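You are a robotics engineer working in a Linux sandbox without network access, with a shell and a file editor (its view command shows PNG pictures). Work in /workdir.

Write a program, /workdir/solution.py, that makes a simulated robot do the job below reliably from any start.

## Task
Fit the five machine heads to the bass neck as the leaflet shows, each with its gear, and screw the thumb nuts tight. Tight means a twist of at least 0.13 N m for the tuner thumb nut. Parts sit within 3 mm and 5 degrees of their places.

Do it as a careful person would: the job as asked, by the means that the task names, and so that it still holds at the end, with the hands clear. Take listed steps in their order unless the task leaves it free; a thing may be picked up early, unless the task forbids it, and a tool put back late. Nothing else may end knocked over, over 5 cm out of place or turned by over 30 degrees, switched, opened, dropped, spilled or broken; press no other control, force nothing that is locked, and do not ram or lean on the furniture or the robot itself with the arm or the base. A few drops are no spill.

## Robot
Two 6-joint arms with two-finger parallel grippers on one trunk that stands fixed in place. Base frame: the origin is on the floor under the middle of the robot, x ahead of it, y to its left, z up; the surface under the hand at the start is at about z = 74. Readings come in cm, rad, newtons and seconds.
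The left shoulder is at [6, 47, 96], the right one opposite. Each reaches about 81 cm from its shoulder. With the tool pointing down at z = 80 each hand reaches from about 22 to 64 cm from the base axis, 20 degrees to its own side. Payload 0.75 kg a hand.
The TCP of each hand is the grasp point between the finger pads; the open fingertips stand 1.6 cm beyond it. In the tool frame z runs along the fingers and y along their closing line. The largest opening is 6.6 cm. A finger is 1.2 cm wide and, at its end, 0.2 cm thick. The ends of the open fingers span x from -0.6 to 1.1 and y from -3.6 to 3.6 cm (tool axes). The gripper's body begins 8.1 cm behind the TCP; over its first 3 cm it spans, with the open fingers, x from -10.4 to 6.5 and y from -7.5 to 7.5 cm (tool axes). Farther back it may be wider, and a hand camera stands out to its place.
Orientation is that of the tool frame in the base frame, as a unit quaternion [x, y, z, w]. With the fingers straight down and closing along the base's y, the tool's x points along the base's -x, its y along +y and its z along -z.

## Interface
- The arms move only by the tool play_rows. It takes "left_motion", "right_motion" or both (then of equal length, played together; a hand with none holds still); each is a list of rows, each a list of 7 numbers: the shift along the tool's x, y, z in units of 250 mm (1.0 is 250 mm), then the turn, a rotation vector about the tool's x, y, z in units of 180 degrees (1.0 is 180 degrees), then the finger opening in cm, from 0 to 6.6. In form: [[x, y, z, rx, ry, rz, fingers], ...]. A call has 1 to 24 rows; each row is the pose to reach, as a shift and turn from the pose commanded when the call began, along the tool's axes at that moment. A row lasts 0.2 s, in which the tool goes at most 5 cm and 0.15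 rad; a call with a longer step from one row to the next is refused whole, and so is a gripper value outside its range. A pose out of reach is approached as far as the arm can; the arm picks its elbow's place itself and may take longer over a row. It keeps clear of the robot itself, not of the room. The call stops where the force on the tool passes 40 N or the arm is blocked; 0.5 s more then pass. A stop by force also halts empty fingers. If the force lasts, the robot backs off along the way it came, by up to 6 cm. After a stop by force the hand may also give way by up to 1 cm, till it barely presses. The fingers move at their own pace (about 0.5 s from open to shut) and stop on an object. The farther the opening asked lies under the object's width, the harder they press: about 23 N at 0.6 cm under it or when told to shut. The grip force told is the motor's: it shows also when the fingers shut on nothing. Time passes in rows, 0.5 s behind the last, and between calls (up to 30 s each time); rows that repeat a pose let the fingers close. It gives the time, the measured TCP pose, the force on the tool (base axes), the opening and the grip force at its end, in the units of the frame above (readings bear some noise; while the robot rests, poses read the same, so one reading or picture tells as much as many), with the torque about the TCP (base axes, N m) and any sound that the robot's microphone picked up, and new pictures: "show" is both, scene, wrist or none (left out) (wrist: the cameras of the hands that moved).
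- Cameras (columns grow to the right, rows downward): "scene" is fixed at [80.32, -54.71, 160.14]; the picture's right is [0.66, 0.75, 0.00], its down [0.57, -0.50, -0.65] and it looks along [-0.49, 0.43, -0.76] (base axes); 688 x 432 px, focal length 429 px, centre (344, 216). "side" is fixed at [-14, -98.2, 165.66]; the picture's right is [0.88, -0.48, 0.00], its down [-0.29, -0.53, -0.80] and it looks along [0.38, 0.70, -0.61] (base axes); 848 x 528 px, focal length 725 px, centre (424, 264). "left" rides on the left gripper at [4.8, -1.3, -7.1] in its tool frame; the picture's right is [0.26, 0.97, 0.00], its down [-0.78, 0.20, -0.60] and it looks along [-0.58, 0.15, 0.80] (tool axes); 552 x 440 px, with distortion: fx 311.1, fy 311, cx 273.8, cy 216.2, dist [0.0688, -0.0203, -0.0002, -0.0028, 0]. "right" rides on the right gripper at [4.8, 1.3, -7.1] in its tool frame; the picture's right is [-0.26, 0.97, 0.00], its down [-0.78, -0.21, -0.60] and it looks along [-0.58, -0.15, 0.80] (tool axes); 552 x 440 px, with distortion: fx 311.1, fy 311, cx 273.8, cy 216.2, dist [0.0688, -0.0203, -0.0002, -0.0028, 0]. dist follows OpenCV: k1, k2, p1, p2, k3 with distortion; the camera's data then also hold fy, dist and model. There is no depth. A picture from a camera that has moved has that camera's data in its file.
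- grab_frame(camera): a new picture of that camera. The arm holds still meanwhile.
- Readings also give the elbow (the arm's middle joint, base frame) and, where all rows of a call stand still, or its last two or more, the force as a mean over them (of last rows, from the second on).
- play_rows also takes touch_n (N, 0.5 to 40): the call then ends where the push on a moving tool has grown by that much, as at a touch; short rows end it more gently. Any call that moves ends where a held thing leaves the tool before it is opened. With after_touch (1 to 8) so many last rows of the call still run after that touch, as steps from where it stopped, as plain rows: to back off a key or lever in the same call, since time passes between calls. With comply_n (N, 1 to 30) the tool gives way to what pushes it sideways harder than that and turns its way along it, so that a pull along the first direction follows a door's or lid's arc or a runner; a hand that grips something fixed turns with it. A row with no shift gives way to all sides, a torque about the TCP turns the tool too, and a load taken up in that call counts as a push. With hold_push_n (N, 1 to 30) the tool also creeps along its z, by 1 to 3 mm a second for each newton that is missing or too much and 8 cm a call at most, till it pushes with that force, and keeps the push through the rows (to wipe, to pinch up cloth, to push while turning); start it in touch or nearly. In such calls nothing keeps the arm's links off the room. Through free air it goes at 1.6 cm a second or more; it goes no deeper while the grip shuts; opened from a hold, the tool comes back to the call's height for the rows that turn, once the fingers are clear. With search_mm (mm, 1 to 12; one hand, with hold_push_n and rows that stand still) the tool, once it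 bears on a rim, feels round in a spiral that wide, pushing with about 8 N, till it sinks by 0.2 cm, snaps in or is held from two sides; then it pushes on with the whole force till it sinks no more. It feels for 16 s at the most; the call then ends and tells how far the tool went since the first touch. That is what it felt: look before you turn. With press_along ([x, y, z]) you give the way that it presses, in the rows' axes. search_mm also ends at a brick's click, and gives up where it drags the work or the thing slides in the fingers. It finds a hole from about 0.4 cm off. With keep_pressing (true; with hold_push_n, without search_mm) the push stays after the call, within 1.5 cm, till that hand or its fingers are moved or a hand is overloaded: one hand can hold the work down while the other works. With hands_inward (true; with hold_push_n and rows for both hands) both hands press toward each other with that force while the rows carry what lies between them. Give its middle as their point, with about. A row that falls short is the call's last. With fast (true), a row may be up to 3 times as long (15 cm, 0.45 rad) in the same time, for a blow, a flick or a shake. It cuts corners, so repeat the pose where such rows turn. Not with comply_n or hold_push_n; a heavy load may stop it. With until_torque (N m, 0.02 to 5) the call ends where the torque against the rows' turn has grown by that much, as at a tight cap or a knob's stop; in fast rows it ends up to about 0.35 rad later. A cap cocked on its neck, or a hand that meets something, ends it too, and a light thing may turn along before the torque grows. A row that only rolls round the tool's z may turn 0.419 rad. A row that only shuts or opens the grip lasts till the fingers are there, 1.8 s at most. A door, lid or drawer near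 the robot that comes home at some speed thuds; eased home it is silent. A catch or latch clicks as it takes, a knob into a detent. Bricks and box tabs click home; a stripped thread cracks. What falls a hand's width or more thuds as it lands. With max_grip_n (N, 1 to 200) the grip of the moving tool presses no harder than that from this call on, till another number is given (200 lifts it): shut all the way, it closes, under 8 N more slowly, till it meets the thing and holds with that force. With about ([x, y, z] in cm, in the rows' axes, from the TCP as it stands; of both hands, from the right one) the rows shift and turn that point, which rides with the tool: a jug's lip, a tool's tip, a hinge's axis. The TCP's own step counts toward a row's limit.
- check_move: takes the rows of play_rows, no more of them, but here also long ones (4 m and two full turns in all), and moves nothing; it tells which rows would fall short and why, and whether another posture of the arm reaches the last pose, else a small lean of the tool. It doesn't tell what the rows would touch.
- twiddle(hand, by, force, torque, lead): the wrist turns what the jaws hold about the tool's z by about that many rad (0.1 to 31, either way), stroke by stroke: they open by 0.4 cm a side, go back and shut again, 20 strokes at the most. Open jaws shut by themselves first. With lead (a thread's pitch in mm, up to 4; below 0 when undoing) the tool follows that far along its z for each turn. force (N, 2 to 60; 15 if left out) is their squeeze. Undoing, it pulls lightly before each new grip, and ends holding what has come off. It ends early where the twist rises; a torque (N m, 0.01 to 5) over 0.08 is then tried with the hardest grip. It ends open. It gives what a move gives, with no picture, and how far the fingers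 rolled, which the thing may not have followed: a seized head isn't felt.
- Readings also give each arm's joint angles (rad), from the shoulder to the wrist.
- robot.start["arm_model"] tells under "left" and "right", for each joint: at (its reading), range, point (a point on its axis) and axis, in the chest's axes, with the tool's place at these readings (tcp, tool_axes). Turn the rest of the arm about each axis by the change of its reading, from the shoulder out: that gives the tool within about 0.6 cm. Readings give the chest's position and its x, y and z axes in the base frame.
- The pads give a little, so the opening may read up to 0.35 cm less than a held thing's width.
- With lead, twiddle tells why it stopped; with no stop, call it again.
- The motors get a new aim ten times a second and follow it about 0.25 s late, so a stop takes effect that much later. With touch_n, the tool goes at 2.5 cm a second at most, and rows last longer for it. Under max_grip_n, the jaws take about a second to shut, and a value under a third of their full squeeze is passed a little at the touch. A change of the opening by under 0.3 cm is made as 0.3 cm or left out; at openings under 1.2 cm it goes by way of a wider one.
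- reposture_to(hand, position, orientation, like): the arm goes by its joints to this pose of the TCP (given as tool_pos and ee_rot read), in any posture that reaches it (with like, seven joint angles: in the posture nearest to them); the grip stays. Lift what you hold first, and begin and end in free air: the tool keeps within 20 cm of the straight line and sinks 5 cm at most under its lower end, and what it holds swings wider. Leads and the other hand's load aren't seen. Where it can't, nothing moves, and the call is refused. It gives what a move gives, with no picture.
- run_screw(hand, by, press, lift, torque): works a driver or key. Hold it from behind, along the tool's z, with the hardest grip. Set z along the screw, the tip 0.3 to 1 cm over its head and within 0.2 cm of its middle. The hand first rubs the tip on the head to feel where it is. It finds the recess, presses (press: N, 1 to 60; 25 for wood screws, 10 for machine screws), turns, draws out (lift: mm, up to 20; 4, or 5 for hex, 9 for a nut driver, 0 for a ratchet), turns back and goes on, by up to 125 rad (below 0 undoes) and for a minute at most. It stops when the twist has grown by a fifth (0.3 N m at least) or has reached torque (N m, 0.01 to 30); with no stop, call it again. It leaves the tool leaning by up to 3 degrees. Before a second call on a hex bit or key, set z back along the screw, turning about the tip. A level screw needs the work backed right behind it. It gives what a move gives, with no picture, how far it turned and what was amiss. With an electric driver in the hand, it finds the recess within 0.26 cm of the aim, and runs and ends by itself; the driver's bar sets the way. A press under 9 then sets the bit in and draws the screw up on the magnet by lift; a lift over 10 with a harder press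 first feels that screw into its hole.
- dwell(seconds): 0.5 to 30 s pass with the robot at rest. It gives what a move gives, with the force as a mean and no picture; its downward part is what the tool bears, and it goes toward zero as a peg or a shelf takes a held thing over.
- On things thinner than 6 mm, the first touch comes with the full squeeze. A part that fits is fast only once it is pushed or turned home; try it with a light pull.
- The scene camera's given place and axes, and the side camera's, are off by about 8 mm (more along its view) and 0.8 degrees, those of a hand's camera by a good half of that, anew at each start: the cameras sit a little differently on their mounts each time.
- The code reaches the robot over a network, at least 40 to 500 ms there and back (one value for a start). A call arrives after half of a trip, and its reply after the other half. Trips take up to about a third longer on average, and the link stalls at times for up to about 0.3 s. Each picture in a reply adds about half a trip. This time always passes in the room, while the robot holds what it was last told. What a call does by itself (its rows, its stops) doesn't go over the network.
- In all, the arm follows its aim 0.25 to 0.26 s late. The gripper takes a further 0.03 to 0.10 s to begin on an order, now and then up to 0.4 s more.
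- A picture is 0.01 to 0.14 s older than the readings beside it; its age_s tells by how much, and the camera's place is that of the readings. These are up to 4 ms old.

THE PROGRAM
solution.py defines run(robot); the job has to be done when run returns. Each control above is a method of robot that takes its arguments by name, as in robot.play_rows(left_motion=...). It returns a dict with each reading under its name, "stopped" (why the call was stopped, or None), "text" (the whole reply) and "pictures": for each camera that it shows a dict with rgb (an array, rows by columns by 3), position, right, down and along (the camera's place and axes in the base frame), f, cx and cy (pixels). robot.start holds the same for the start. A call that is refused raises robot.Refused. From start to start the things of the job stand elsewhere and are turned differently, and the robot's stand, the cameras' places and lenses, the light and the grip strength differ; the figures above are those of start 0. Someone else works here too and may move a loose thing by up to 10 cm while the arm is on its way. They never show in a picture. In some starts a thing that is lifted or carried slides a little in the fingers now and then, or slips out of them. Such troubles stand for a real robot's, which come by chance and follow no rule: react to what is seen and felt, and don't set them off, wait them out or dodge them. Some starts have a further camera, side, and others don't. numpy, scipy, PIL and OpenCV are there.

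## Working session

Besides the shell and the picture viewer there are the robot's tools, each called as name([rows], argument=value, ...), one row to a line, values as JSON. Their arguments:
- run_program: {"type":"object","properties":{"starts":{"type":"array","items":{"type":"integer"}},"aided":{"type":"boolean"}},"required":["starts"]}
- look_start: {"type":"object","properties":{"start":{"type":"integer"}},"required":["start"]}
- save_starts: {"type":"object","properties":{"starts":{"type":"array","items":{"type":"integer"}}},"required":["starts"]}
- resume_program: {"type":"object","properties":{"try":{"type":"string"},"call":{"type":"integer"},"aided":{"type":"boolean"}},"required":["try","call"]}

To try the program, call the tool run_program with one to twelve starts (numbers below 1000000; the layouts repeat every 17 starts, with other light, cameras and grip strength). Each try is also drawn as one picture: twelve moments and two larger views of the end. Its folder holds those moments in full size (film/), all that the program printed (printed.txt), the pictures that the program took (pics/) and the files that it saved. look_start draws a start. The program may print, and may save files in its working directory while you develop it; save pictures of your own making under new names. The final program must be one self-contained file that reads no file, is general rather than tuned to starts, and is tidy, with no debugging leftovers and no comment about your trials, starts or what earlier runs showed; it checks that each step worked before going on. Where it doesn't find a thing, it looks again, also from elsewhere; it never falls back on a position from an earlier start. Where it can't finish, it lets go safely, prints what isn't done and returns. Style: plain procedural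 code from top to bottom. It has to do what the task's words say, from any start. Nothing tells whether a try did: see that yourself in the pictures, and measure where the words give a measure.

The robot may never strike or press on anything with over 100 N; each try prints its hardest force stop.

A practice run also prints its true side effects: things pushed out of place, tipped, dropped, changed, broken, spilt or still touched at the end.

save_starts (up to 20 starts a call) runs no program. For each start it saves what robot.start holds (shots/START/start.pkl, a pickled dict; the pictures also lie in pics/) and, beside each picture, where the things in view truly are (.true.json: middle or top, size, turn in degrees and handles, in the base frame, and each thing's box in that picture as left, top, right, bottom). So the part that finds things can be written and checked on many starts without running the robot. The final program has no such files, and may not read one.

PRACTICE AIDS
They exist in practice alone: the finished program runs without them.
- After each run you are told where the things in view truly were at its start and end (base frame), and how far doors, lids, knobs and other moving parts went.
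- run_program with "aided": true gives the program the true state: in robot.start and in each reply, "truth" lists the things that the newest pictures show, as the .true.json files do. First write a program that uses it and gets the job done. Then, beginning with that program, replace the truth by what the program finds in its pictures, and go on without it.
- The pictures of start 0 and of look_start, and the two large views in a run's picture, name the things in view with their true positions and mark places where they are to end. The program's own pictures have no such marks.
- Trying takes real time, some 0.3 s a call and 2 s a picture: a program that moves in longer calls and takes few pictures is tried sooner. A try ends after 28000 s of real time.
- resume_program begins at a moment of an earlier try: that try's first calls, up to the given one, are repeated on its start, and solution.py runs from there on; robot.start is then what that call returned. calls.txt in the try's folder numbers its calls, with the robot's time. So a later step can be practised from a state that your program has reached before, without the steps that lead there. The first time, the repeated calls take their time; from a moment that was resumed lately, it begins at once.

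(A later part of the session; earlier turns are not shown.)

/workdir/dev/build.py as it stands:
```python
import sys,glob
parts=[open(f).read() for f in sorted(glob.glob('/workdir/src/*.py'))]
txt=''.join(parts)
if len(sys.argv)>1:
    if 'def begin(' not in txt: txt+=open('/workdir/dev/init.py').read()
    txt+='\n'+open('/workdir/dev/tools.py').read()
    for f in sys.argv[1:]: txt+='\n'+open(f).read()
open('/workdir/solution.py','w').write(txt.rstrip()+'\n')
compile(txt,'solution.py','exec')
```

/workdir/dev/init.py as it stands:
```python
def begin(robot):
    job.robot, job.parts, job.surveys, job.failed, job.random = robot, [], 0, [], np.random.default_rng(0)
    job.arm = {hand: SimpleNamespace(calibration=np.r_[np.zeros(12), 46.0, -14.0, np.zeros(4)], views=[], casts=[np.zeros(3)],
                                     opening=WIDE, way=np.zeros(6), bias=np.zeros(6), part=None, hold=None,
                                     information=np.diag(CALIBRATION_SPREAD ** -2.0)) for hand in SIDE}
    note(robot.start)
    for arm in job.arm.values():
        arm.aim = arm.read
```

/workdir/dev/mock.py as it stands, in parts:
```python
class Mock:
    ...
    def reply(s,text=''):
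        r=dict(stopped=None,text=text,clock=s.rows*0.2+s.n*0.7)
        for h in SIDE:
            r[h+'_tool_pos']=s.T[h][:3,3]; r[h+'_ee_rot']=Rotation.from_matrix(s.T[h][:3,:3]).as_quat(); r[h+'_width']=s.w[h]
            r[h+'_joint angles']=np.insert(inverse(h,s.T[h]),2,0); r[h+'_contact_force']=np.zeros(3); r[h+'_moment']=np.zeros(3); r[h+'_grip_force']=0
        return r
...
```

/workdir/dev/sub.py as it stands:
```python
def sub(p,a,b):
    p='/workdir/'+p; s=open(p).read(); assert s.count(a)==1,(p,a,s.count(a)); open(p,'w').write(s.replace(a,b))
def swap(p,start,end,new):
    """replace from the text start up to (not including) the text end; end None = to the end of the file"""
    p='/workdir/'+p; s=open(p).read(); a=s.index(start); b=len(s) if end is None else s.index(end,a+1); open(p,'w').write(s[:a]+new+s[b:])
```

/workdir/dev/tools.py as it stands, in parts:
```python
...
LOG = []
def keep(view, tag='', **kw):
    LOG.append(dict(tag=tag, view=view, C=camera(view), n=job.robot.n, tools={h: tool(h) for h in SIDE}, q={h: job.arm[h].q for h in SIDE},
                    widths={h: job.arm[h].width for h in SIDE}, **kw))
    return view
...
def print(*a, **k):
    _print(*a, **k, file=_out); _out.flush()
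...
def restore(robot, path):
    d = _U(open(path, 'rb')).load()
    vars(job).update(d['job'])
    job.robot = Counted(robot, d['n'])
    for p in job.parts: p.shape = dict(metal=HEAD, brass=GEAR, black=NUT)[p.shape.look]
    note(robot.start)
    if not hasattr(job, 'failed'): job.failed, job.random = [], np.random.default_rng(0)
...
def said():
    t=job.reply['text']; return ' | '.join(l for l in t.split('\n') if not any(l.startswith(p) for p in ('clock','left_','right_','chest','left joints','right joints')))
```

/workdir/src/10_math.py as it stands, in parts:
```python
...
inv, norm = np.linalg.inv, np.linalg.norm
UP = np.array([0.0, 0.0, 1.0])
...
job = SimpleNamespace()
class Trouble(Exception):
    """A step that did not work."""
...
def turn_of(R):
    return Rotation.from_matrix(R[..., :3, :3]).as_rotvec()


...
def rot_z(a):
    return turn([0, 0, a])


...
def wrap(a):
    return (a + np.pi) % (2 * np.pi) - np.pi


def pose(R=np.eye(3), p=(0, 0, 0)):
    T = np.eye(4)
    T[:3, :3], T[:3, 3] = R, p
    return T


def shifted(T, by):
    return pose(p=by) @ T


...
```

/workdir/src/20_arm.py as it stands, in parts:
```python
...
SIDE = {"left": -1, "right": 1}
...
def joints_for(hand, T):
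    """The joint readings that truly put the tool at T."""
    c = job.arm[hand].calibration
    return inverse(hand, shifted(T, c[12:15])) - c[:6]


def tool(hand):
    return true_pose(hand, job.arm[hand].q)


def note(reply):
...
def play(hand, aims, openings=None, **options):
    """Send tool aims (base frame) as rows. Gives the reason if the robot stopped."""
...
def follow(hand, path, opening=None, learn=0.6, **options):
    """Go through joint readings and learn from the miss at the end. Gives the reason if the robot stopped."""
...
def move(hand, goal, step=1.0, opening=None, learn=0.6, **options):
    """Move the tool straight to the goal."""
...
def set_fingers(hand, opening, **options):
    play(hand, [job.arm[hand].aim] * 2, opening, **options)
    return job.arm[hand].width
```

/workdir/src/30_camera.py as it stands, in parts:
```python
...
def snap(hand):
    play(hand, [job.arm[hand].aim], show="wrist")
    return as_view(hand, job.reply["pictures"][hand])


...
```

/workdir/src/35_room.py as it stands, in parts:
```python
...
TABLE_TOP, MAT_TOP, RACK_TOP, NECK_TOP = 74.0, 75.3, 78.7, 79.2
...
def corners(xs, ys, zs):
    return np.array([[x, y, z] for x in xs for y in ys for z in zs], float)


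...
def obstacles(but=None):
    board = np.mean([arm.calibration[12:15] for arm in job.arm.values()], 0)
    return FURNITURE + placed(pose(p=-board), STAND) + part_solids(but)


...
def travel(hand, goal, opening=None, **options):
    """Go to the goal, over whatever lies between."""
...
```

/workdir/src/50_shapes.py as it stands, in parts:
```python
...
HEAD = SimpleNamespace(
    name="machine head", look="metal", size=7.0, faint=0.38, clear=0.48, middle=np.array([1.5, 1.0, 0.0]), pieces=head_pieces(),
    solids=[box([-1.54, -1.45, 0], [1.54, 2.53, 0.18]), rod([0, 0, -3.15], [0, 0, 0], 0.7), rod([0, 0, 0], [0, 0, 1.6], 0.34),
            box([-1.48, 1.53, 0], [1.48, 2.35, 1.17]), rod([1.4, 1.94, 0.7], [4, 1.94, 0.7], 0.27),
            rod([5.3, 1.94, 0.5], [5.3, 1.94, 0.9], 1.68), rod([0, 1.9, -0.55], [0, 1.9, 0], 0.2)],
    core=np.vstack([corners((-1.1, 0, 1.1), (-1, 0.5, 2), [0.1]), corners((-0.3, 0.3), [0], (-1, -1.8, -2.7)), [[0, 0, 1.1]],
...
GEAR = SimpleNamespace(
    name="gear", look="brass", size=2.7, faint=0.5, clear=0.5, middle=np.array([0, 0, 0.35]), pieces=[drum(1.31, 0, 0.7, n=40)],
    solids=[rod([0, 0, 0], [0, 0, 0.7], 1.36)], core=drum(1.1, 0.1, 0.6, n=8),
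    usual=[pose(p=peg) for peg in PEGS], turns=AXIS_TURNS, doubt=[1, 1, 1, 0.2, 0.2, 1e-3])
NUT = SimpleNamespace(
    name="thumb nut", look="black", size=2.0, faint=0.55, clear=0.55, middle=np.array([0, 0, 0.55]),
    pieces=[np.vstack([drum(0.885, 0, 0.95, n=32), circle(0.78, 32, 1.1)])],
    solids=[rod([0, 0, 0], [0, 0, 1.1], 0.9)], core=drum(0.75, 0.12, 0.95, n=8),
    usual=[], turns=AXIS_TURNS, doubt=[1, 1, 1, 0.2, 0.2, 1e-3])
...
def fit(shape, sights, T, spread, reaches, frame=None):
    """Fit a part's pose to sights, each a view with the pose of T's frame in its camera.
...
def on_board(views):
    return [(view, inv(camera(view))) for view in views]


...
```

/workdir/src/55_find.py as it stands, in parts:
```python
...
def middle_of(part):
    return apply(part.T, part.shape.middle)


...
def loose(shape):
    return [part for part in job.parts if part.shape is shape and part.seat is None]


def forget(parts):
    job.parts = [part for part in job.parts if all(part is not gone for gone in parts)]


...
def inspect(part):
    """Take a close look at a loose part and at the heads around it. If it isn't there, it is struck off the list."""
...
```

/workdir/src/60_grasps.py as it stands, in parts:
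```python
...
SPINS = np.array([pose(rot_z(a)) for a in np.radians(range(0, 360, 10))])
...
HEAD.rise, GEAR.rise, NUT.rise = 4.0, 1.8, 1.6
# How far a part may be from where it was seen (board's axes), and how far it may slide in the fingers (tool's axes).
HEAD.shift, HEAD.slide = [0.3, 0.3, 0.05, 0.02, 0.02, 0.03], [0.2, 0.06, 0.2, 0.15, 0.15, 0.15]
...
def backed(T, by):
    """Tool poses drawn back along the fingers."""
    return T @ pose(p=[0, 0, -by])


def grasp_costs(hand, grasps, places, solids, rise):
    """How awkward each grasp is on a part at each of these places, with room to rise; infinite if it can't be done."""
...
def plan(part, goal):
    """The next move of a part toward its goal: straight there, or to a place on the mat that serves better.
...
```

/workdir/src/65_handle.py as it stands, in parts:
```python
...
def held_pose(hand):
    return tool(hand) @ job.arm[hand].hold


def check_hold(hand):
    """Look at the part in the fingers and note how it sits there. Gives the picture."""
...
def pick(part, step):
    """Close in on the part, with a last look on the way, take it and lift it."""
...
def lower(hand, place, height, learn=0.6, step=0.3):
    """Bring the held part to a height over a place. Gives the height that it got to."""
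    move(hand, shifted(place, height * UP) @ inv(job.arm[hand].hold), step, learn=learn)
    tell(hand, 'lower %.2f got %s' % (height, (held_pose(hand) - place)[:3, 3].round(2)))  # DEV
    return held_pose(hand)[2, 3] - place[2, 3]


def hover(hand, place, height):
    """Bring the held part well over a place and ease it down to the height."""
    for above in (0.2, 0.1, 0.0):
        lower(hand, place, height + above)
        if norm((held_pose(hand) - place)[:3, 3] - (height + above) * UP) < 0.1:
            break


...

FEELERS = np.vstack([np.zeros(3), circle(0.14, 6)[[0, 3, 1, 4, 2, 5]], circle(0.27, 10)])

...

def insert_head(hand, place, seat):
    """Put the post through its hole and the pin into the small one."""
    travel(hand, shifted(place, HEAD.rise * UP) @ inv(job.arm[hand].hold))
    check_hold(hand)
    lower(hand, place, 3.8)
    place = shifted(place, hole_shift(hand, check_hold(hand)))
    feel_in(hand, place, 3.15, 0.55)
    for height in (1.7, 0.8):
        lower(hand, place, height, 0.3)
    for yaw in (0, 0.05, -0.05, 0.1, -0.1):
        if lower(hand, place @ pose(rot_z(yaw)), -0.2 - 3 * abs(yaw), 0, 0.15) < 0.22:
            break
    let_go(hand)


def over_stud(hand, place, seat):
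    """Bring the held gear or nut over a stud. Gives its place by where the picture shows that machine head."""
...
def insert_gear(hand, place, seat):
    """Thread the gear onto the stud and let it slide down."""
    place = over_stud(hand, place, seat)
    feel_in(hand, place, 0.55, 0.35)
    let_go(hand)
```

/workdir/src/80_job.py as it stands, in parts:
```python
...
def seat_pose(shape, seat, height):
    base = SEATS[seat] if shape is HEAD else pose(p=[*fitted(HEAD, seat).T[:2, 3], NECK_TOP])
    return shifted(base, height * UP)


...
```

```bash
cd /workdir && cp -r src old/src3 && python3 - <<'EOF'
exec(open('dev/sub.py').read())
swap('src/65_handle.py','FEELERS =','def insert_head', '''SPOTS = corners(np.arange(-15, 16) * 0.03, np.arange(-15, 16) * 0.03, [0])


def touch_down(hand, place, rim):
    """Lower the held part by short steps until it is well past the rim or stands on something. Gives its height."""
    step = job.arm[hand].part.shape.probe
    hover(hand, place, rim + 0.2)
    height = lower(hand, place, rim + 0.1 - step, 0)
    for _ in range(5):
        if height < rim - 0.33:
            break
        before, height = height, lower(hand, place, max(height - step, rim - 0.25 - step), 0)
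        if before - height < 0.04:
            break
    return height


def feel_in(hand, place, rim, depth):
    """Try the held part wherever its hole or stud is likeliest to be, until it sinks this deep below the rim."""
    shape, chance = job.arm[hand].part.shape, np.exp(-0.5 * (norm(SPOTS, axis=1) / 0.13) ** 2)
    for attempt in range(shape.attempts):
        there = shifted(place, SPOTS[ndimage.gaussian_filter(chance.reshape(31, 31), 3).argmax()])
        if attempt and shape is HEAD:
            check_hold(hand)
        if touch_down(hand, there, rim) < rim - depth:
            return there
        missed = (held_pose(hand) - place)[:3, 3] * [1, 1, 0]
        chance *= 1 - 0.9 * np.exp(-0.5 * (norm(SPOTS - missed, axis=1) / 0.08) ** 2)
        lower(hand, shifted(place, missed), rim + 0.6, 0)
    raise Trouble("the %s doesn't go in" % shape.name)


''')
sub('src/65_handle.py',"feel_in(hand, place, 3.15, 0.55)","feel_in(hand, place, 3.1, 0.33)")
sub('src/65_handle.py',"feel_in(hand, place, 0.55, 0.35)","feel_in(hand, place, 0.5, 0.28)")
sub('src/60_grasps.py',"# How far a part may be","HEAD.probe, GEAR.probe, NUT.probe = 0.3, 0.4, 0.5\nHEAD.attempts, GEAR.attempts, NUT.attempts = 8, 14, 20\n# How far a part may be")
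EOF
cat dev/sub.py; cat > exp/e19.py <<'EOF'
def arc(hand, centre, grasp, first, last):
    angles = np.linspace(first, last, int(abs(last - first) / 0.125) + 2)[1:]
    return joints_for(hand, np.array([pose(rot_z(a), centre) for a in angles]) @ grasp.T)
@guarded
def run(robot):
    restore(robot,'/workdir/runs/030_start5/cp_brass.pkl')
    NUT.level, NUT.release = 0.87, 1.36
    forget(loose(GEAR))
    seat=2
    part=min(loose(NUT), key=lambda p: norm(middle_of(p) - [-11,7,75]))
    inspect(part)
    allg=NUT.grasps; NUT.grasps=[g for g in allg if abs(g.T[2,0])<0.01]
    step=plan(part, seat_pose(NUT,seat,NUT.release))
    print('PLAN', step.hand, np.degrees(np.arcsin(step.grasp.T[2,0])), step.start[:3,3], step.end[:3,3], step.cost)
    pick(part,step); hand=step.hand; arm=job.arm[hand]
    place=over_stud(hand,step.end,seat)
    there=shifted(place,0.35*tool(hand)[:3,1]*[1,1,0])
    rim=touch_down(hand,there,0.14); lower(hand,there,rim+0.6,0)
    feel_in(hand,place,rim,0.085)
    c=held_pose(hand)[:3,3].copy(); print('in at',c-place[:3,3],'q',arm.q)
    g=step.grasp; a0=np.arctan2(*(tool(hand)@inv(g.T))[1::-1,0])
    def tau(): return 'Mz %.3f F %s w %.2f g %.0f lag %.1f'%(arm.moment[2],arm.force,arm.width,job.reply[hand+'_grip_force'],1000*turn_of(arm.read[:3,:3]@arm.aim[:3,:3].T)[2])
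    A=2.0 if arm.q[5]*SIDE[hand]<0.9 else 1.0
    H=1.0
    follow(hand,arc(hand,c-0.2*UP,g,a0,a0-A),learn=0); print('first',tau(),said())
    N=pose(p=c); c[2]=NECK_TOP+H
    total=A; stops=0
    for k in range(22):
        set_fingers(hand,g.opening)
        follow(hand,arc(hand,c,g,a0-A,a0),learn=0.5)
        if k%2==0:
            v=keep(snap(hand),'own',H=N,shape='black')
            N,share=fit(NUT,on_board([v]),N,[.05,.05,.3,.001,.001,.001],[6,4,3,2]); print('   nut',(N[:3,3]-[*c[:2],NECK_TOP]).round(2),round(share,2)); LOG[-1]['H']=N
        set_fingers(hand,0,max_grip_n=10)
        s=follow(hand,arc(hand,c-0.15*UP,g,a0,a0-A),learn=0,until_torque=0.08); total+=A
        print(job.robot.n,k,'total %.1f'%total,tau(),'at %.2f'%wrap(np.arctan2(*(tool(hand)@inv(g.T))[1::-1,0])-a0),said())
        stops+=bool(s)
        if stops==2: break
    for force in (5,10,15,200,200):
        set_fingers(hand,g.opening)
        move(hand,pose(rot_z(a0),c)@g.T); move(hand,pose(rot_z(a0),c)@g.T)
        set_fingers(hand,0,max_grip_n=force); print('grip',force,tau())
        for k in range(8):
            follow(hand,arc(hand,c-0.1*UP,g,a0-0.06*k,a0-0.06*(k+1)),learn=0); print('   ',k,tau(),said()[50:])
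        follow(hand,arc(hand,c-0.1*UP,g,a0-0.48,a0-1),learn=0); print('   long',tau(),said()[50:])
    set_fingers(hand,g.opening)
    move(hand,pose(rot_z(a0),c)@g.T); print('free',tau())
    for k in range(4):
        follow(hand,arc(hand,c,g,a0-0.06*k,a0-0.06*(k+1)),learn=0); print('   ',k,tau())
    note(job.robot.twiddle(hand=hand,by=1.0,torque=0.2,lead=1.25)); print(said())
EOF
python3 dev/build.py exp/e19.py
```

```text
def sub(p,a,b):
    p='/workdir/'+p; s=open(p).read(); assert s.count(a)==1,(p,a,s.count(a)); open(p,'w').write(s.replace(a,b))
def swap(p,start,end,new):
    """replace from the text start up to (not including) the text end; end None = to the end of the file"""
    p='/workdir/'+p; s=open(p).read(); a=s.index(start); b=len(s) if end is None else s.index(end,a+1); open(p,'w').write(s[:a]+new+s[b:])
```

resume_program(try="030_start5", call=599)

```text
start 5: the program ran to its end; ended at 1622 s after 201 calls; force stops 0; side effects: none; picture: runs/035_start5/film.png
truly, at the start (base frame, cm): machine head middle [50.9, 43.9, 75.1], turned -163.0 degrees; tuner gear middle [31.9, -16.0, 76.4], turned -90.0 degrees; machine head middle [36.8, 23.4, 76.5], turned -111.0 degrees; tuner gear middle [31.9, -21.6, 76.4], turned -90.0 degrees; machine head middle [48.3, 23.0, 77.8], turned 135.0 degrees; tuner gear middle [31.9, -27.2, 76.4], turned -90.0 degrees; machine head middle [33.2, 47.3, 75.2], turned 74.0 degrees; tuner gear middle [31.9, -32.8, 76.4], turned -90.0 degrees; machine head middle [22.3, 6.4, 75.8], turned -121.0 degrees; tuner gear middle [31.9, -38.4, 76.4], turned -90.0 degrees; tuner thumb nut middle [27.0, -5.8, 75.8], turned 24.0 degrees; tuner thumb nut middle [36.9, -22.9, 75.8], turned -174.0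 degrees; tuner thumb nut middle [47.4, -12.4, 75.8], turned -123.0 degrees; tuner thumb nut middle [26.4, -14.4, 75.8], turned 69.0 degrees; tuner thumb nut middle [28.0, -40.3, 75.8], turned -95.0 degrees; neck work board middle [38.1, -12.5, 76.3], turned -90.0 degrees
truly, at the end (base frame, cm): machine head middle [37.4, 1.8, 78.4], turned -90.0 degrees; tuner gear middle [44.4, 4.9, 79.7], turned -152.0 degrees; machine head middle [47.1, 0.2, 78.4], turned 90.0 degrees; tuner gear middle [44.3, -0.9, 79.7], turned -16.0 degrees; machine head middle [47.1, 5.9, 78.4], turned 89.0 degrees; tuner gear middle [40.2, -2.8, 79.7], turned -28.0 degrees; machine head middle [37.4, 7.8, 78.4], turned -93.0 degrees; tuner gear middle [40.2, 2.9, 79.7], turned 158.0 degrees; machine head middle [37.4, -3.8, 78.4], turned -93.0 degrees; tuner gear middle [40.2, 8.7, 79.7], turned 102.0 degrees; tuner thumb nut middle [40.2, -2.8, 80.8], turned 99.0 degrees; tuner thumb nut middle [36.9, -22.9, 75.8], turned -174.0 degrees; tuner thumb nut middle [47.4, -12.4, 75.8], turned -123.0 degrees; tuner thumb nut middle [26.4, -14.4, 75.8], turned 69.0 degrees; tuner thumb nut middle [28.0, -40.3, 75.8], turned -95.0 degrees; neck work board middle [38.1, -12.5, 76.3], turned -90.0 degrees
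```

```bash
cd /workdir; cat runs/035_start5/out.txt | sed 's/  */ /g; s/right joints allow a turn about the tool.s z of//' | cut -c1-250
```

```text
PLAN right 0.0 [-11.076 6.643 75.3 ] [ 1.783 9.604 80.56 ] 6.37853041496328e-09
 last look q 0.88 [ 0. 0.02 -0. ] 0.0
 last look q 0.88 [-0. -0.01 -0. ] 0.0
613 t1250 r at part at [-10.6 6.98 77.3 ] F [0.5 2.9 3.7] M [-0.08 -0.04 -0.08] w 2.92 g 0 miss [0.09 0.31 0.18] [ 0.5 -0.3 -0.3] 
614 t1251 r shut at [-10.6 6.88 77.21] F [-2.5 -1.7 4.9] M [ 0.07 -0.09 -0.04] w 1.60 g 29 miss [0.09 0.21 0.09] [ 0.2 -0.1 -0.3] 
 hold n 28 share 0.97 like 0.86 w 1.60 [ 0.05 -0.01 0.05] [-0. 1.2 0. ]
618 t1257 r lower 1.40 got [-0.25 -0.18 1.11] at [ 2.05 9.44 83.66] F [-10.8 -13.5 -0.2] M [ 0.11 -0.06 -0.06] w 1.60 g 29 
 hold n 28 share 0.87 like 0.80 w 1.60 [ 0.04 -0.01 0.03] [-0. 1.6 0. ]
 stud q 0.75 [ 0.11 -0.04 0.1 ]
620 t1260 r lower 0.54 got [-0.18 -0.06 0.33] at [ 2.22 9.86 82.99] F [ -9.6 -14. 0.8] M [-0.03 0.09 -0.08] w 1.60 g 29 
621 t1261 r lower 0.44 got [-0.01 0.03 0.46] at [ 2.37 9.95 83.12] F [ 5. 5.6 -5. ] M [-0.07 0.11 0.1 ] w 1.60 g 29 
622 t1262 r lower -0.26 got [0.12 0.24 0.02] at [ 2.5 10.14 82.68] F [-1.2 -0.6 5.2] M [-0.11 0.15 0.07] w 1.60 g 29 
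623 t1263 r lower -0.48 got [0.18 0.3 0.02] at [ 2.55 10.19 82.68] F [-2.3 -1.6 6.2] M [-0.24 0.11 -0.07] w 1.60 g 28 
624 t1265 r lower 0.62 got [0.15 0.05 0.43] at [ 2.53 9.97 83.09] F [ 0. 2.7 -5. ] M [ 0.13 -0.01 -0.02] w 1.60 g 29 
625 t1266 r lower 0.42 got [0.32 0.41 0.59] at [ 2.69 9.96 83.25] F [12.1 15.9 -2.9] M [-0.14 0.02 -0.09] w 1.60 g 29 
626 t1267 r lower 0.32 got [0.04 0.04 0.27] at [ 2.41 9.59 82.93] F [11.1 16. -2.7] M [-0.12 0. -0.07] w 1.60 g 29 
627 t1269 r lower -0.38 got [ 0.04 -0. -0.18] at [ 2.44 9.56 82.48] F [-10.9 -14. 3.8] M [ 0.03 -0.16 -0.08] w 1.60 g 29 
628 t1270 r lower -0.68 got [ 0.07 0.06 -0.18] at [ 2.46 9.62 82.48] F [ -9. -13.1 5.6] M [0.14 0. 0.07] w 1.60 g 29 
in at [ 0.072 0.058 -0.182] q [0.908 0.885 0.952 0.002 1.296 0.934]
first Mz 0.100 F [-2.2 -2.5 -2.4] w 1.60 g 29 lag 3.4 
 nut [-0.02 -0. 1.4 ] 0.74
634 0 total 2.0 Mz 0.110 F [ 3.3 6.6 -3.9] w 1.64 g 8 lag 7.1 at -1.00 
638 1 total 3.0 Mz 0.140 F [11.4 15.4 -4.8] w 1.64 g 8 lag 11.3 at -0.99 
 nut [-0.03 -0.02 1.42] 0.73
643 2 total 4.0 Mz 0.120 F [ 5.3 8.3 -0.6] w 1.64 g 8 lag 7.9 at -0.99 
647 3 total 5.0 Mz 0.120 F [ 5.9 6.3 -3.8] w 1.64 g 9 lag 9.4 at -0.99 
 nut [-0.03 -0.01 1.38] 0.73
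652 4 total 6.0 Mz 0.130 F [10.3 11.9 -1.9] w 1.62 g 8 lag 7.1 at -1.00 
656 5 total 7.0 Mz 0.170 F [ 7.9 12.1 -1.8] w 1.64 g 8 lag 15.5 at -0.99 
 nut [-0.05 0. 1.4 ] 0.74
661 6 total 8.0 Mz 0.120 F [ 2.7 2.8 -3.9] w 1.64 g 8 lag 4.4 at -1.00 
665 7 total 9.0 Mz 0.130 F [ 4.5 6.8 -2. ] w 1.64 g 8 lag 9.0 at -0.99 
 nut [-0.05 0.03 1.41] 0.74
670 8 total 10.0 Mz 0.200 F [ 5.5 6.3 -2.4] w 1.64 g 8 lag 12.4 at -0.99 
674 9 total 11.0 Mz 0.160 F [10. 11.2 -2.4] w 1.64 g 9 lag 12.4 at -0.99 
 nut [-0.05 0.04 1.39] 0.72
679 10 total 12.0 Mz 0.150 F [10.9 12.9 -1.7] w 1.64 g 8 lag 8.2 at -1.00 
683 11 total 13.0 Mz 0.170 F [10.2 12.3 -3.5] w 1.64 g 8 lag 8.5 at -1.00 
 nut [-0.04 0.05 1.37] 0.73
688 12 total 14.0 Mz 0.100 F [ 1.8 2.5 -5.2] w 1.64 g 8 lag 7.5 at -1.00 
692 13 total 15.0 Mz 0.100 F [-2.5 -2.6 -4.8] w 1.64 g 8 lag 3.4 at -1.00 
 nut [-0.05 0.03 1.34] 0.77
697 14 total 16.0 Mz 0.100 F [ 3.5 6.1 -5.5] w 1.64 g 8 lag 8.1 at -1.00 
701 15 total 17.0 Mz 0.070 F [ 1.5 3.9 -4.2] w 1.64 g 8 lag 2.6 at -1.00 
 nut [-0.03 0.05 1.33] 0.75
706 16 total 18.0 Mz 0.150 F [ 6.9 7.8 -4.1] w 1.64 g 8 lag 11.6 at -0.99 
710 17 total 19.0 Mz 0.160 F [ 9.3 11.1 -0.8] w 1.64 g 8 lag 6.1 at -1.00 
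 nut [-0.02 0.05 1.29] 0.74
715 18 total 20.0 Mz 0.180 F [ 9.1 12.5 -0.6] w 1.64 g 8 lag 5.1 at -1.00 
719 19 total 21.0 Mz 0.110 F [ 8.7 11.9 -4.7] w 1.64 g 9 lag 8.3 at -1.00 
 nut [-0.05 -0.02 1.3 ] 0.75
724 20 total 22.0 Mz 0.170 F [ 9.2 11.8 -3.4] w 1.64 g 8 lag 10.0 at -1.00 
728 21 total 23.0 Mz 0.140 F [ 9.3 11.5 -4.3] w 1.62 g 9 lag 7.2 at -1.00 
grip 5 Mz 0.050 F [-6. -8.8 3. ] w 1.68 g 7 lag -3.8
 0 Mz 0.070 F [-6.3 -9.2 2.2] w 1.66 g 7 lag -2.5 
 1 Mz 0.100 F [ 9.9 13.6 -1.8] w 1.64 g 6 lag 8.9 
 2 Mz 0.110 F [ 6.1 5.8 -4.2] w 1.64 g 6 lag -2.2 
 3 Mz 0.090 F [ 3.8 2.8 -3.5] w 1.64 g 6 lag 1.2 
 4 Mz 0.120 F [-5.6 -8.6 4. ] w 1.64 g 6 lag -1.2 
 5 Mz 0.100 F [-1.2 -2.9 -4.1] w 1.64 g 5 lag -0.2 
 6 Mz 0.070 F [ 1. -0.5 -4. ] w 1.64 g 6 lag -3.8 
 7 Mz 0.150 F [-3.2 -7.2 6.2] w 1.64 g 6 lag 3.0 
 long Mz 0.160 F [11.6 11.1 -1.2] w 1.64 g 6 lag -4.5 
grip 10 Mz -0.060 F [12. 14. -0.2] w 1.64 g 8 lag -8.9
 0 Mz 0.080 F [6.8 8.8 0.2] w 1.64 g 8 lag 5.6 
 1 Mz 0.110 F [ 5.9 7.9 -0.1] w 1.64 g 8 lag 13.5 
 2 Mz 0.120 F [ 9.8 12.9 -0.6] w 1.64 g 8 lag 5.3 
 3 Mz 0.170 F [ 9.5 11.9 0.2] w 1.64 g 7 lag 7.0 
 4 Mz 0.120 F [ 9.3 10.7 1. ] w 1.64 g 8 lag 4.8 
 5 Mz 0.100 F [12.9 15. 0. ] w 1.64 g 8 lag -0.3 
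 6 Mz 0.100 F [5.8 7.5 0.3] w 1.64 g 8 lag 8.1 
 7 Mz 0.100 F [-5.5 -9.4 0.5] w 1.64 g 9 lag 5.2 
 long Mz 0.160 F [ 8.5 9.8 -0.5] w 1.64 g 9 lag -0.8 
grip 15 Mz -0.080 F [-3.4 -3.7 1. ] w 1.70 g 14 lag 1.8
 0 Mz 0.110 F [ 8.9 10.2 -5.4] w 1.70 g 14 lag 1.6 
 1 Mz 0.100 F [ 9.5 10.6 -4.9] w 1.70 g 14 lag -0.4 
 2 Mz 0.110 F [ 5.5 6.1 -5.4] w 1.70 g 14 lag 5.2 
 3 Mz 0.130 F [ 9. 11.5 -3.3] w 1.70 g 14 lag 3.0 
 4 Mz 0.100 F [ 5.9 7.2 -4.1] w 1.70 g 14 lag 2.2 
 5 Mz 0.120 F [ 4.7 5.1 -4. ] w 1.70 g 14 lag 1.3 
 6 Mz 0.070 F [1.6 3.6 3.7] w 1.68 g 14 lag 7.2 
 7 Mz 0.140 F [6.5 5.9 4. ] w 1.68 g 13 lag 6.4 
 long Mz 0.110 F [12.7 15.4 -4.7] w 1.66 g 13 lag 2.2 
grip 200 Mz -0.110 F [-2.6 -2.5 1.9] w 1.68 g 29 lag 0.1
 0 Mz 0.090 F [-11. -15. 2.2] w 1.68 g 29 lag -1.7 
 1 Mz 0.170 F [11.9 14.4 -2.7] w 1.68 g 29 lag 11.9 
 2 Mz 0.130 F [-1.1 -1. -4.9] w 1.68 g 29 lag 7.1 
 3 Mz 0.120 F [ 5.3 8.4 -2.8] w 1.68 g 29 lag 4.5 
 4 Mz 0.140 F [10.6 14.2 -2.1] w 1.68 g 28 lag 14.8 
 5 Mz 0.100 F [ 2.2 2.5 -5. ] w 1.68 g 30 lag 0.0 
 6 Mz 0.120 F [11.5 14.2 -1.6] w 1.68 g 29 lag 10.4 
 7 Mz 0.150 F [ 3.6 2.8 -3.8] w 1.68 g 29 lag 6.8 
 long Mz 0.150 F [ 9. 10.7 -5. ] w 1.68 g 29 lag 1.5 
grip 200 Mz 0.090 F [11.9 14.9 -0.4] w 1.66 g 29 lag 4.6
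 0 Mz 0.150 F [-3.8 -7.4 3.5] w 1.66 g 29 lag -5.3 
 1 Mz 0.150 F [3.3 2.2 6.5] w 1.66 g 29 lag 3.2 
 2 Mz 0.180 F [6.2 6.5 7.4] w 1.66 g 28 lag 4.9 
 3 Mz 0.180 F [6. 5.3 8.1] w 1.66 g 29 lag 0.4 
 4 Mz 0.150 F [14. 14.8 0.3] w 1.66 g 30 lag -2.2 
 5 Mz 0.120 F [-3.9 -6.5 3.7] w 1.66 g 29 lag -0.9 
 6 Mz 0.160 F [6.6 5.9 7.1] w 1.66 g 29 lag -2.5 
 7 Mz 0.170 F [-1.2 -3.1 5.3] w 1.66 g 29 lag 2.2 
 long Mz 0.120 F [11.3 11.1 -0.4] w 1.66 g 29 lag -5.1 
free Mz -0.080 F [-11.5 -13.4 1.3] w 2.88 g 0 lag -4.7
 0 Mz 0.110 F [ 9.7 14.1 -3.6] w 2.88 g 0 lag 12.1
 1 Mz 0.120 F [3.3 4.6 1.9] w 2.88 g 0 lag 10.7
 2 Mz 0.100 F [-10. -14.1 0.9] w 2.88 g 0 lag -1.2
 3 Mz 0.070 F [-10.3 -14.1 0.8] w 2.88 g 0 lag -3.7
fingers rolled: 0.995 | strokes: 1
```

```bash
cd /workdir && tail -3 runs/035_start5/calls.txt; cat > exp/e20.py <<'EOF'
def arc(hand, centre, grasp, first, last):
    angles = np.linspace(first, last, int(abs(last - first) / 0.125) + 2)[1:]
    return joints_for(hand, np.array([pose(rot_z(a), centre) for a in angles]) @ grasp.T)
@guarded
def run(robot):
    restore(robot,'/workdir/runs/030_start5/cp_brass.pkl')
    hand='right'; arm=job.arm[hand]; arm.aim=arm.read; arm.bias[:]=0; arm.opening=2.9
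    g=[g for g in NUT.grasps if abs(g.T[2,0])<0.01][0]
    c=np.array([1.98,9.64,NECK_TOP+1.0]); a0=np.arctan2(*(tool(hand)@inv(g.T))[1::-1,0])+1.3
    def tau(): return 'Mz %.3f F %s w %.2f g %.0f lag %.1f'%(arm.moment[2],arm.force,arm.width,job.reply[hand+'_grip_force'],1000*turn_of(arm.read[:3,:3]@arm.aim[:3,:3].T)[2])
    print(arm.q,(tool(hand)@inv(g.T))[:3,3])
    set_fingers(hand,2.9)
    for _ in range(3): move(hand,pose(rot_z(a0),c+0.3*UP)@g.T)
    N=pose(p=c); A=1.8; total=0; stops=0
    for k in range(12):
        set_fingers(hand,g.opening)
        if k: follow(hand,arc(hand,c,g,a0-A,a0),learn=0.5)
        else: move(hand,pose(rot_z(a0),c)@g.T)
        v=keep(snap(hand),'own',H=N,shape='black')
        N,share=fit(NUT,on_board([v]),N,[.05,.05,.3,.001,.001,.001],[6,4,3,2]); print('   nut',(N[:3,3]-[*c[:2],NECK_TOP]).round(2),round(share,2)); LOG[-1]['H']=N
        set_fingers(hand,0,max_grip_n=8)
        s=follow(hand,arc(hand,c-0.15*UP,g,a0,a0-A),learn=0,until_torque=0.06); total+=A
        print(job.robot.n,k,'total %.1f'%total,tau(),'at %.2f'%wrap(np.arctan2(*(tool(hand)@inv(g.T))[1::-1,0])-a0),said())
        stops+=bool(s)
        if stops==2: break
    for force in (5,10,15,200,200):
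        set_fingers(hand,g.opening)
        move(hand,pose(rot_z(a0),c)@g.T); move(hand,pose(rot_z(a0),c)@g.T)
        set_fingers(hand,0,max_grip_n=force); print('grip',force,tau())
        for k in range(8):
            follow(hand,arc(hand,c-0.1*UP,g,a0-0.06*k,a0-0.06*(k+1)),learn=0); print('   ',k,tau(),said()[50:])
        follow(hand,arc(hand,c-0.1*UP,g,a0-0.48,a0-1),learn=0); print('   long',tau(),said()[50:])
    set_fingers(hand,g.opening)
    move(hand,pose(rot_z(a0),c)@g.T); print('free',tau())
    note(job.robot.twiddle(hand=hand,by=1.0,torque=0.2,lead=1.25)); print(said())
EOF
python3 dev/build.py exp/e20.py
```

```text
798 1614.0 s play_rows
799 1615.1 s play_rows
800 1622.2 s twiddle
```

resume_program(try="035_start5", call=800)

```text
start 5: the program ran to its end; ended at 1942 s after 133 calls; force stops 0; side effects: head nut is still touched; picture: runs/036_start5/film.png
truly, at the start (base frame, cm): machine head middle [50.9, 43.9, 75.1], turned -163.0 degrees; tuner gear middle [31.9, -16.0, 76.4], turned -90.0 degrees; machine head middle [36.8, 23.4, 76.5], turned -111.0 degrees; tuner gear middle [31.9, -21.6, 76.4], turned -90.0 degrees; machine head middle [48.3, 23.0, 77.8], turned 135.0 degrees; tuner gear middle [31.9, -27.2, 76.4], turned -90.0 degrees; machine head middle [33.2, 47.3, 75.2], turned 74.0 degrees; tuner gear middle [31.9, -32.8, 76.4], turned -90.0 degrees; machine head middle [22.3, 6.4, 75.8], turned -121.0 degrees; tuner gear middle [31.9, -38.4, 76.4], turned -90.0 degrees; tuner thumb nut middle [27.0, -5.8, 75.8], turned 24.0 degrees; tuner thumb nut middle [36.9, -22.9, 75.8], turned -174.0 degrees; tuner thumb nut middle [47.4, -12.4, 75.8], turned -123.0 degrees; tuner thumb nut middle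 [26.4, -14.4, 75.8], turned 69.0 degrees; tuner thumb nut middle [28.0, -40.3, 75.8], turned -95.0 degrees; neck work board middle [38.1, -12.5, 76.3], turned -90.0 degrees
truly, at the end (base frame, cm): machine head middle [37.4, 1.8, 78.4], turned -90.0 degrees; tuner gear middle [44.4, 4.9, 79.7], turned -152.0 degrees; machine head middle [47.1, 0.1, 78.4], turned 90.0 degrees; tuner gear middle [44.3, -0.9, 79.7], turned -16.0 degrees; machine head middle [47.1, 5.9, 78.4], turned 90.0 degrees; tuner gear middle [40.1, -2.9, 79.8], turned -42.0 degrees; machine head middle [37.4, 7.7, 78.4], turned -93.0 degrees; tuner gear middle [40.2, 2.9, 79.7], turned 158.0 degrees; machine head middle [37.4, -3.9, 78.4], turned -91.0 degrees; tuner gear middle [40.2, 8.6, 79.7], turned 102.0 degrees; tuner thumb nut middle [40.1, -2.9, 80.7], turned -1.0 degrees; tuner thumb nut middle [36.9, -22.9, 75.8], turned -174.0 degrees; tuner thumb nut middle [47.5, -12.4, 75.8], turned -123.0 degrees; tuner thumb nut middle [26.4, -14.4, 75.8], turned 69.0 degrees; tuner thumb nut middle [28.0, -40.3, 75.8], turned -95.0 degrees; neck work board middle [38.2, -12.5, 76.3], turned -90.0 degrees
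```

```bash
cd /workdir; cat runs/036_start5/out.txt | sed 's/  */ /g; s/right joints allow a turn about the tool.s z of//' | cut -c1-250
```

```text
[ 0.912 0.888 0.962 -0.004 1.281 2.17 ] [ 2.214 10.027 80.195]
 nut [0. 0.04 1.15] 0.77
609 0 total 1.8 Mz 0.130 F [11.3 12.6 0.6] w 1.64 g 6 lag -4.4 at -1.80 
 nut [-0.1 -0.06 1.1 ] 0.7
614 1 total 3.6 Mz 0.150 F [ 7.3 10. -5.2] w 1.64 g 6 lag 3.0 at -1.79 
 nut [-0.07 -0.04 1.1 ] 0.71
619 2 total 5.4 Mz 0.130 F [ 9.2 11.5 -3.5] w 1.64 g 6 lag 0.0 at -1.79 
 nut [-0.06 -0.03 1.04] 0.77
624 3 total 7.2 Mz 0.100 F [ 9.7 11.2 -3.3] w 1.64 g 8 lag -3.4 at -1.79 
 nut [-0.01 0.03 1.09] 0.72
629 4 total 9.0 Mz 0.150 F [10.2 12.9 -2. ] w 1.64 g 5 lag 1.8 at -1.79 
 nut [0.01 0. 1.02] 0.74
634 5 total 10.8 Mz 0.090 F [-2.5 -4.9 -4. ] w 1.64 g 6 lag -3.1 at -1.79 
 nut [ 0.01 -0.02 0.99] 0.75
639 6 total 12.6 Mz 0.120 F [-0.2 -1.7 -4.5] w 1.64 g 5 lag -3.9 at -1.79 
 nut [0.03 0.04 1. ] 0.74
644 7 total 14.4 Mz 0.140 F [ 5.6 7.2 -4.5] w 1.64 g 8 lag 1.8 at -1.79 
 nut [0.03 0.03 0.94] 0.8
649 8 total 16.2 Mz 0.140 F [ 7.3 6.5 -5.4] w 1.72 g 8 lag -0.9 at -1.79 
 nut [0.05 0.03 0.94] 0.77
 ! 654 play_rows : [0.873, -5.061] | stopped in row 11 (right hand): the torque grew by the amount asked; the commanded pose is now the measured one
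654 9 total 18.0 Mz -0.120 F [-2.5 -3. -0.7] w 1.70 g 8 lag 0.0 at -1.19 stopped in row 11 (right hand): the torque grew by the amount asked; the commanded pose is now the measured one
 nut [-0.03 -0.05 0.89] 0.8
659 10 total 19.8 Mz 0.170 F [ 9.9 12.8 -2.8] w 1.66 g 7 lag 14.3 at -1.79 
 nut [-0.02 -0.01 0.91] 0.75
 ! 664 play_rows : [1.222, -4.887] | stopped in row 9 (right hand): the torque grew by the amount asked; the commanded pose is now the measured one
664 11 total 21.6 Mz -0.070 F [-1.5 -2.3 -0.5] w 1.64 g 5 lag 0.0 at -1.00 stopped in row 9 (right hand): the torque grew by the amount asked; the commanded pose is now the measured one
grip 5 Mz 0.030 F [ -9.8 -11.7 1.2] w 1.66 g 6 lag 11.9
 0 Mz 0.080 F [10.6 15.1 -4.4] w 1.64 g 5 lag 14.3 
 1 Mz 0.090 F [ 2.5 4.3 -5.1] w 1.64 g 5 lag 12.8 
 2 Mz 0.160 F [-1.4 -1.9 3.4] w 1.64 g 5 lag 14.8 
 3 Mz 0.160 F [1.8 1.1 3.2] w 1.66 g 6 lag 18.7 
 4 Mz 0.120 F [-3.5 -3.9 2.7] w 1.70 g 7 lag 12.2 
 5 Mz 0.150 F [-1.8 -3. 3.9] w 1.72 g 6 lag 7.4 
 6 Mz 0.120 F [15. 16. -5.4] w 1.74 g 6 lag 8.5 
 7 Mz 0.110 F [-7.3 -7.2 2.5] w 1.76 g 7 lag 11.6 
 long Mz 0.180 F [ 9. 10.4 0.5] w 1.66 g 5 lag 10.6 
grip 10 Mz 0.110 F [-0.4 0.3 0. ] w 1.64 g 8 lag 12.3
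 0 Mz 0.070 F [10.6 12.4 0.6] w 1.64 g 8 lag 10.3 
 1 Mz 0.170 F [12.7 16.1 -0.2] w 1.64 g 8 lag 8.8 
 2 Mz 0.140 F [ 7.5 8.6 -0.3] w 1.64 g 8 lag 12.8 
 3 Mz 0.220 F [1.9 2.1 1.8] w 1.64 g 8 lag 16.7 
 4 Mz 0.220 F [-1.1 -1.7 0.9] w 1.64 g 9 lag 16.2 
 5 Mz 0.190 F [ -6.2 -11.1 0.2] w 1.68 g 9 lag 17.6 
 6 Mz 0.120 F [7.6 9. 0. ] w 1.70 g 10 lag 6.5 
 7 Mz 0.190 F [-6.6 -9. 0.8] w 1.72 g 11 lag 5.4 
 long Mz 0.040 F [ 4.8 0.4 -3.4] w 1.36 g 4 lag -0.1 
grip 15 Mz -0.150 F [2.4 4. 2.5] w 1.64 g 13 lag 1.7
 0 Mz 0.090 F [10.5 11.8 -4.2] w 1.62 g 13 lag 9.2 
 1 Mz 0.130 F [ 9.1 10.8 -4.2] w 1.62 g 13 lag 7.1 
 2 Mz 0.180 F [ 8.6 9.5 -5.6] w 1.62 g 13 lag 9.5 
 3 Mz 0.210 F [10.2 12.1 4.1] w 1.62 g 13 lag 13.5 
 4 Mz 0.290 F [2.2 2.8 3.4] w 1.62 g 13 lag 24.2 
 5 Mz 0.210 F [13. 15.8 -4.7] w 1.64 g 13 lag 12.4 
 6 Mz 0.240 F [ -9.7 -12.2 0.3] w 1.64 g 13 lag 17.8 
 7 Mz 0.220 F [ -6.1 -10.4 1.2] w 1.66 g 14 lag 16.7 
 long Mz 0.080 F [ 8.5 8.5 -5.1] w 1.64 g 13 lag 6.3 
grip 200 Mz 0.040 F [ -9.9 -12.5 1. ] w 1.66 g 29 lag 14.9
 0 Mz 0.160 F [ 9.7 10.9 -3.7] w 1.66 g 28 lag 9.9 
 1 Mz 0.160 F [-4.8 -5.6 -5.1] w 1.64 g 30 lag 17.4 
 2 Mz 0.140 F [ 2.5 4.2 -3.2] w 1.60 g 29 lag 17.4 
 3 Mz 0.090 F [-7.3 -9.6 2.3] w 1.60 g 29 lag 9.6 
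 4 Mz 0.200 F [ 9.6 11.1 -3.7] w 1.60 g 29 lag 13.7 
 5 Mz 0.310 F [ 9.6 10.9 -5. ] w 1.60 g 29 lag 15.1 
 6 Mz 0.310 F [12.5 13.3 -3.4] w 1.60 g 29 lag 18.6 
 7 Mz 0.330 F [ 3.1 2.6 -6.5] w 1.60 g 29 lag 19.4 
 long Mz 0.220 F [ 2.8 2.3 -3.8] w 1.68 g 29 lag 11.0 
grip 200 Mz -0.090 F [ 8.6 11.6 -0.4] w 1.66 g 30 lag 8.3
 0 Mz 0.280 F [-3.9 -4.1 4.7] w 1.66 g 28 lag 20.6 
 1 Mz 0.230 F [-4.1 -6.4 4.3] w 1.66 g 29 lag 22.5 
 2 Mz 0.240 F [-4.1 -6.1 5. ] w 1.66 g 30 lag 19.1 
 3 Mz 0.240 F [0.3 1.1 7.8] w 1.66 g 28 lag 24.9 
 4 Mz 0.170 F [8.4 8.8 8.6] w 1.64 g 29 lag 10.9 
 5 Mz 0.140 F [-3.6 -6. 5.8] w 1.64 g 29 lag 10.9 
 6 Mz 0.140 F [ -6.5 -10. 3.6] w 1.60 g 29 lag 8.1 
 7 Mz 0.190 F [8.4 8.6 7. ] w 1.60 g 29 lag 14.8 
 long Mz 0.250 F [11.6 12.8 -0.7] w 1.68 g 29 lag 15.0 
free Mz -0.120 F [-10.7 -13.5 2.3] w 2.88 g 0 lag -1.4
 ! 732 twiddle fingers rolled: 0.803 | strokes: 3 | stopped: the arm has no room for the strokes
fingers rolled: 0.803 | strokes: 3 | stopped: the arm has no room for the strokes
```

```bash
cd /workdir && cat > exp/e21.py <<'EOF'
MODE='twiddle13'
def arc(hand, centre, grasp, first, last, step=0.125):
    angles = np.linspace(first, last, int(abs(last - first) / step) + 2)[1:]
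    return joints_for(hand, np.array([pose(rot_z(a), centre) for a in angles]) @ grasp.T)
@guarded
def run(robot):
    restore(robot,'/workdir/runs/030_start5/cp_brass.pkl'); forget(loose(GEAR))
    hand='right'; arm=job.arm[hand]; arm.aim=arm.read; arm.bias[:]=0; arm.opening=2.9
    g=[g for g in NUT.grasps if abs(g.T[2,0])<0.01][0]
    c=np.array([1.98,9.64,NECK_TOP+1.0]); a0=np.arctan2(*(tool(hand)@inv(g.T))[1::-1,0])+1.3
    def tau():
        r=tool(hand)[:3,3]-c
        return 'Mz %.3f axis %.3f F %s w %.2f g %.0f'%(arm.moment[2],arm.moment[2]+np.cross(r/100,arm.force)[2],arm.force,arm.width,job.reply[hand+'_grip_force'])
    set_fingers(hand,2.9)
    for _ in range(3): move(hand,pose(rot_z(a0),c+0.3*UP)@g.T)
    move(hand,pose(rot_z(a0),c)@g.T)
    A=2.3
    for k in range(6):
        set_fingers(hand,0,max_grip_n=8)
        s=follow(hand,arc(hand,c-0.15*UP,g,a0,a0-A,0.14),learn=0,until_torque=0.08); print(k,tau(),s)
        set_fingers(hand,g.opening)
        follow(hand,arc(hand,c,g,a0-A,a0 if k<5 else a0-1.4,0.14),learn=0.5)
    if MODE.startswith('twiddle'):
        play(hand,[arm.aim],max_grip_n=200)
        note(job.robot.twiddle(hand=hand,by=6.0,torque=int(MODE[7:])/100,lead=0.8)); print(said())
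        arm.aim=arm.read
    if MODE=='light':
        for k in range(4):
            set_fingers(hand,0,max_grip_n=5)
            s=follow(hand,arc(hand,c-0.15*UP,g,a0-1.4,a0-2.3,0.03),learn=0,until_torque=0.04); print(k,tau(),s)
            set_fingers(hand,g.opening)
            if s: break
            follow(hand,arc(hand,c,g,a0-2.3,a0-1.4,0.14),learn=0.5)
    if MODE.startswith('lean'):
        lean=np.radians(int(MODE[4:])); g=min(NUT.grasps,key=lambda g:abs(np.arcsin(g.T[2,0])-lean))
        costs=grasp_costs(hand,[g],pose(p=c)@SPINS,obstacles(),1.0)[:,0]; print(costs.round(2))
        k=np.argmin(sum(np.roll(costs,j) for j in range(7))); a0=np.radians(10*k); A=1.04
        move(hand,shifted(tool(hand),4*UP)); travel(hand,backed(pose(rot_z(a0),c)@g.T,3))
        for b in (1.5,0.5,0): move(hand,backed(pose(rot_z(a0),c)@g.T,b),0.4)
        for limit in (0.1,0.1,0.1,0.13,0.13,0.16,0.16,0.2,0.2,0.25,0.25,0.3,0.3):
            set_fingers(hand,0,max_grip_n=200); w=arm.width; bias=arm.bias.copy()
            s=follow(hand,arc(hand,c-0.15*UP,g,a0,a0-A),learn=0,until_torque=limit)
            a=np.arctan2(*(tool(hand)@inv(g.T))[1::-1,0]); print(limit,'w0',w,tau(),'at %.2f'%wrap(a-a0),(tool(hand)@inv(g.T))[:3,3]-c,s and s[:60]); arm.bias=bias
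            set_fingers(hand,g.opening)
            follow(hand,arc(hand,c,g,a0+wrap(a-a0),a0),learn=0.5)
    set_fingers(hand,2.9); move(hand,backed(tool(hand),3))
EOF
python3 dev/build.py exp/e21.py
```

```text
(no output)
```

resume_program(try="035_start5", call=800)

```text
start 5: the program ran to its end; ended at 1803 s after 34 calls; force stops 0; side effects: head nut is still touched; picture: runs/037_start5/film.png
truly, at the start (base frame, cm): machine head middle [50.9, 43.9, 75.1], turned -163.0 degrees; tuner gear middle [31.9, -16.0, 76.4], turned -90.0 degrees; machine head middle [36.8, 23.4, 76.5], turned -111.0 degrees; tuner gear middle [31.9, -21.6, 76.4], turned -90.0 degrees; machine head middle [48.3, 23.0, 77.8], turned 135.0 degrees; tuner gear middle [31.9, -27.2, 76.4], turned -90.0 degrees; machine head middle [33.2, 47.3, 75.2], turned 74.0 degrees; tuner gear middle [31.9, -32.8, 76.4], turned -90.0 degrees; machine head middle [22.3, 6.4, 75.8], turned -121.0 degrees; tuner gear middle [31.9, -38.4, 76.4], turned -90.0 degrees; tuner thumb nut middle [27.0, -5.8, 75.8], turned 24.0 degrees; tuner thumb nut middle [36.9, -22.9, 75.8], turned -174.0 degrees; tuner thumb nut middle [47.4, -12.4, 75.8], turned -123.0 degrees; tuner thumb nut middle [26.4, -14.4, 75.8], turned 69.0 degrees; tuner thumb nut middle [28.0, -40.3, 75.8], turned -95.0 degrees; neck work board middle [38.1, -12.5, 76.3], turned -90.0 degrees
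truly, at the end (base frame, cm): machine head middle [37.4, 1.7, 78.4], turned -90.0 degrees; tuner gear middle [44.3, 4.8, 79.7], turned -152.0 degrees; machine head middle [47.0, 0.0, 78.4], turned 90.0 degrees; tuner gear middle [44.3, -1.0, 79.7], turned -16.0 degrees; machine head middle [47.0, 5.8, 78.4], turned 90.0 degrees; tuner gear middle [40.2, -3.1, 79.7], turned -11.0 degrees; machine head middle [37.4, 7.6, 78.4], turned -93.0 degrees; tuner gear middle [40.1, 2.8, 79.7], turned 158.0 degrees; machine head middle [37.4, -4.1, 78.4], turned -91.0 degrees; tuner gear middle [40.2, 8.6, 79.7], turned 102.0 degrees; tuner thumb nut middle [40.1, -3.1, 80.7], turned 125.0 degrees; tuner thumb nut middle [36.9, -22.9, 75.8], turned -174.0 degrees; tuner thumb nut middle [47.4, -12.4, 75.8], turned -123.0 degrees; tuner thumb nut middle [26.4, -14.4, 75.8], turned 69.0 degrees; tuner thumb nut middle [28.0, -40.3, 75.8], turned -95.0 degrees; neck work board middle [38.1, -12.5, 76.3], turned -90.0 degrees
FAILED Trouble('the right hand was stopped: stopped in row 3 (right hand): the held thing left the tool; the commanded pose is now the measured one')
```

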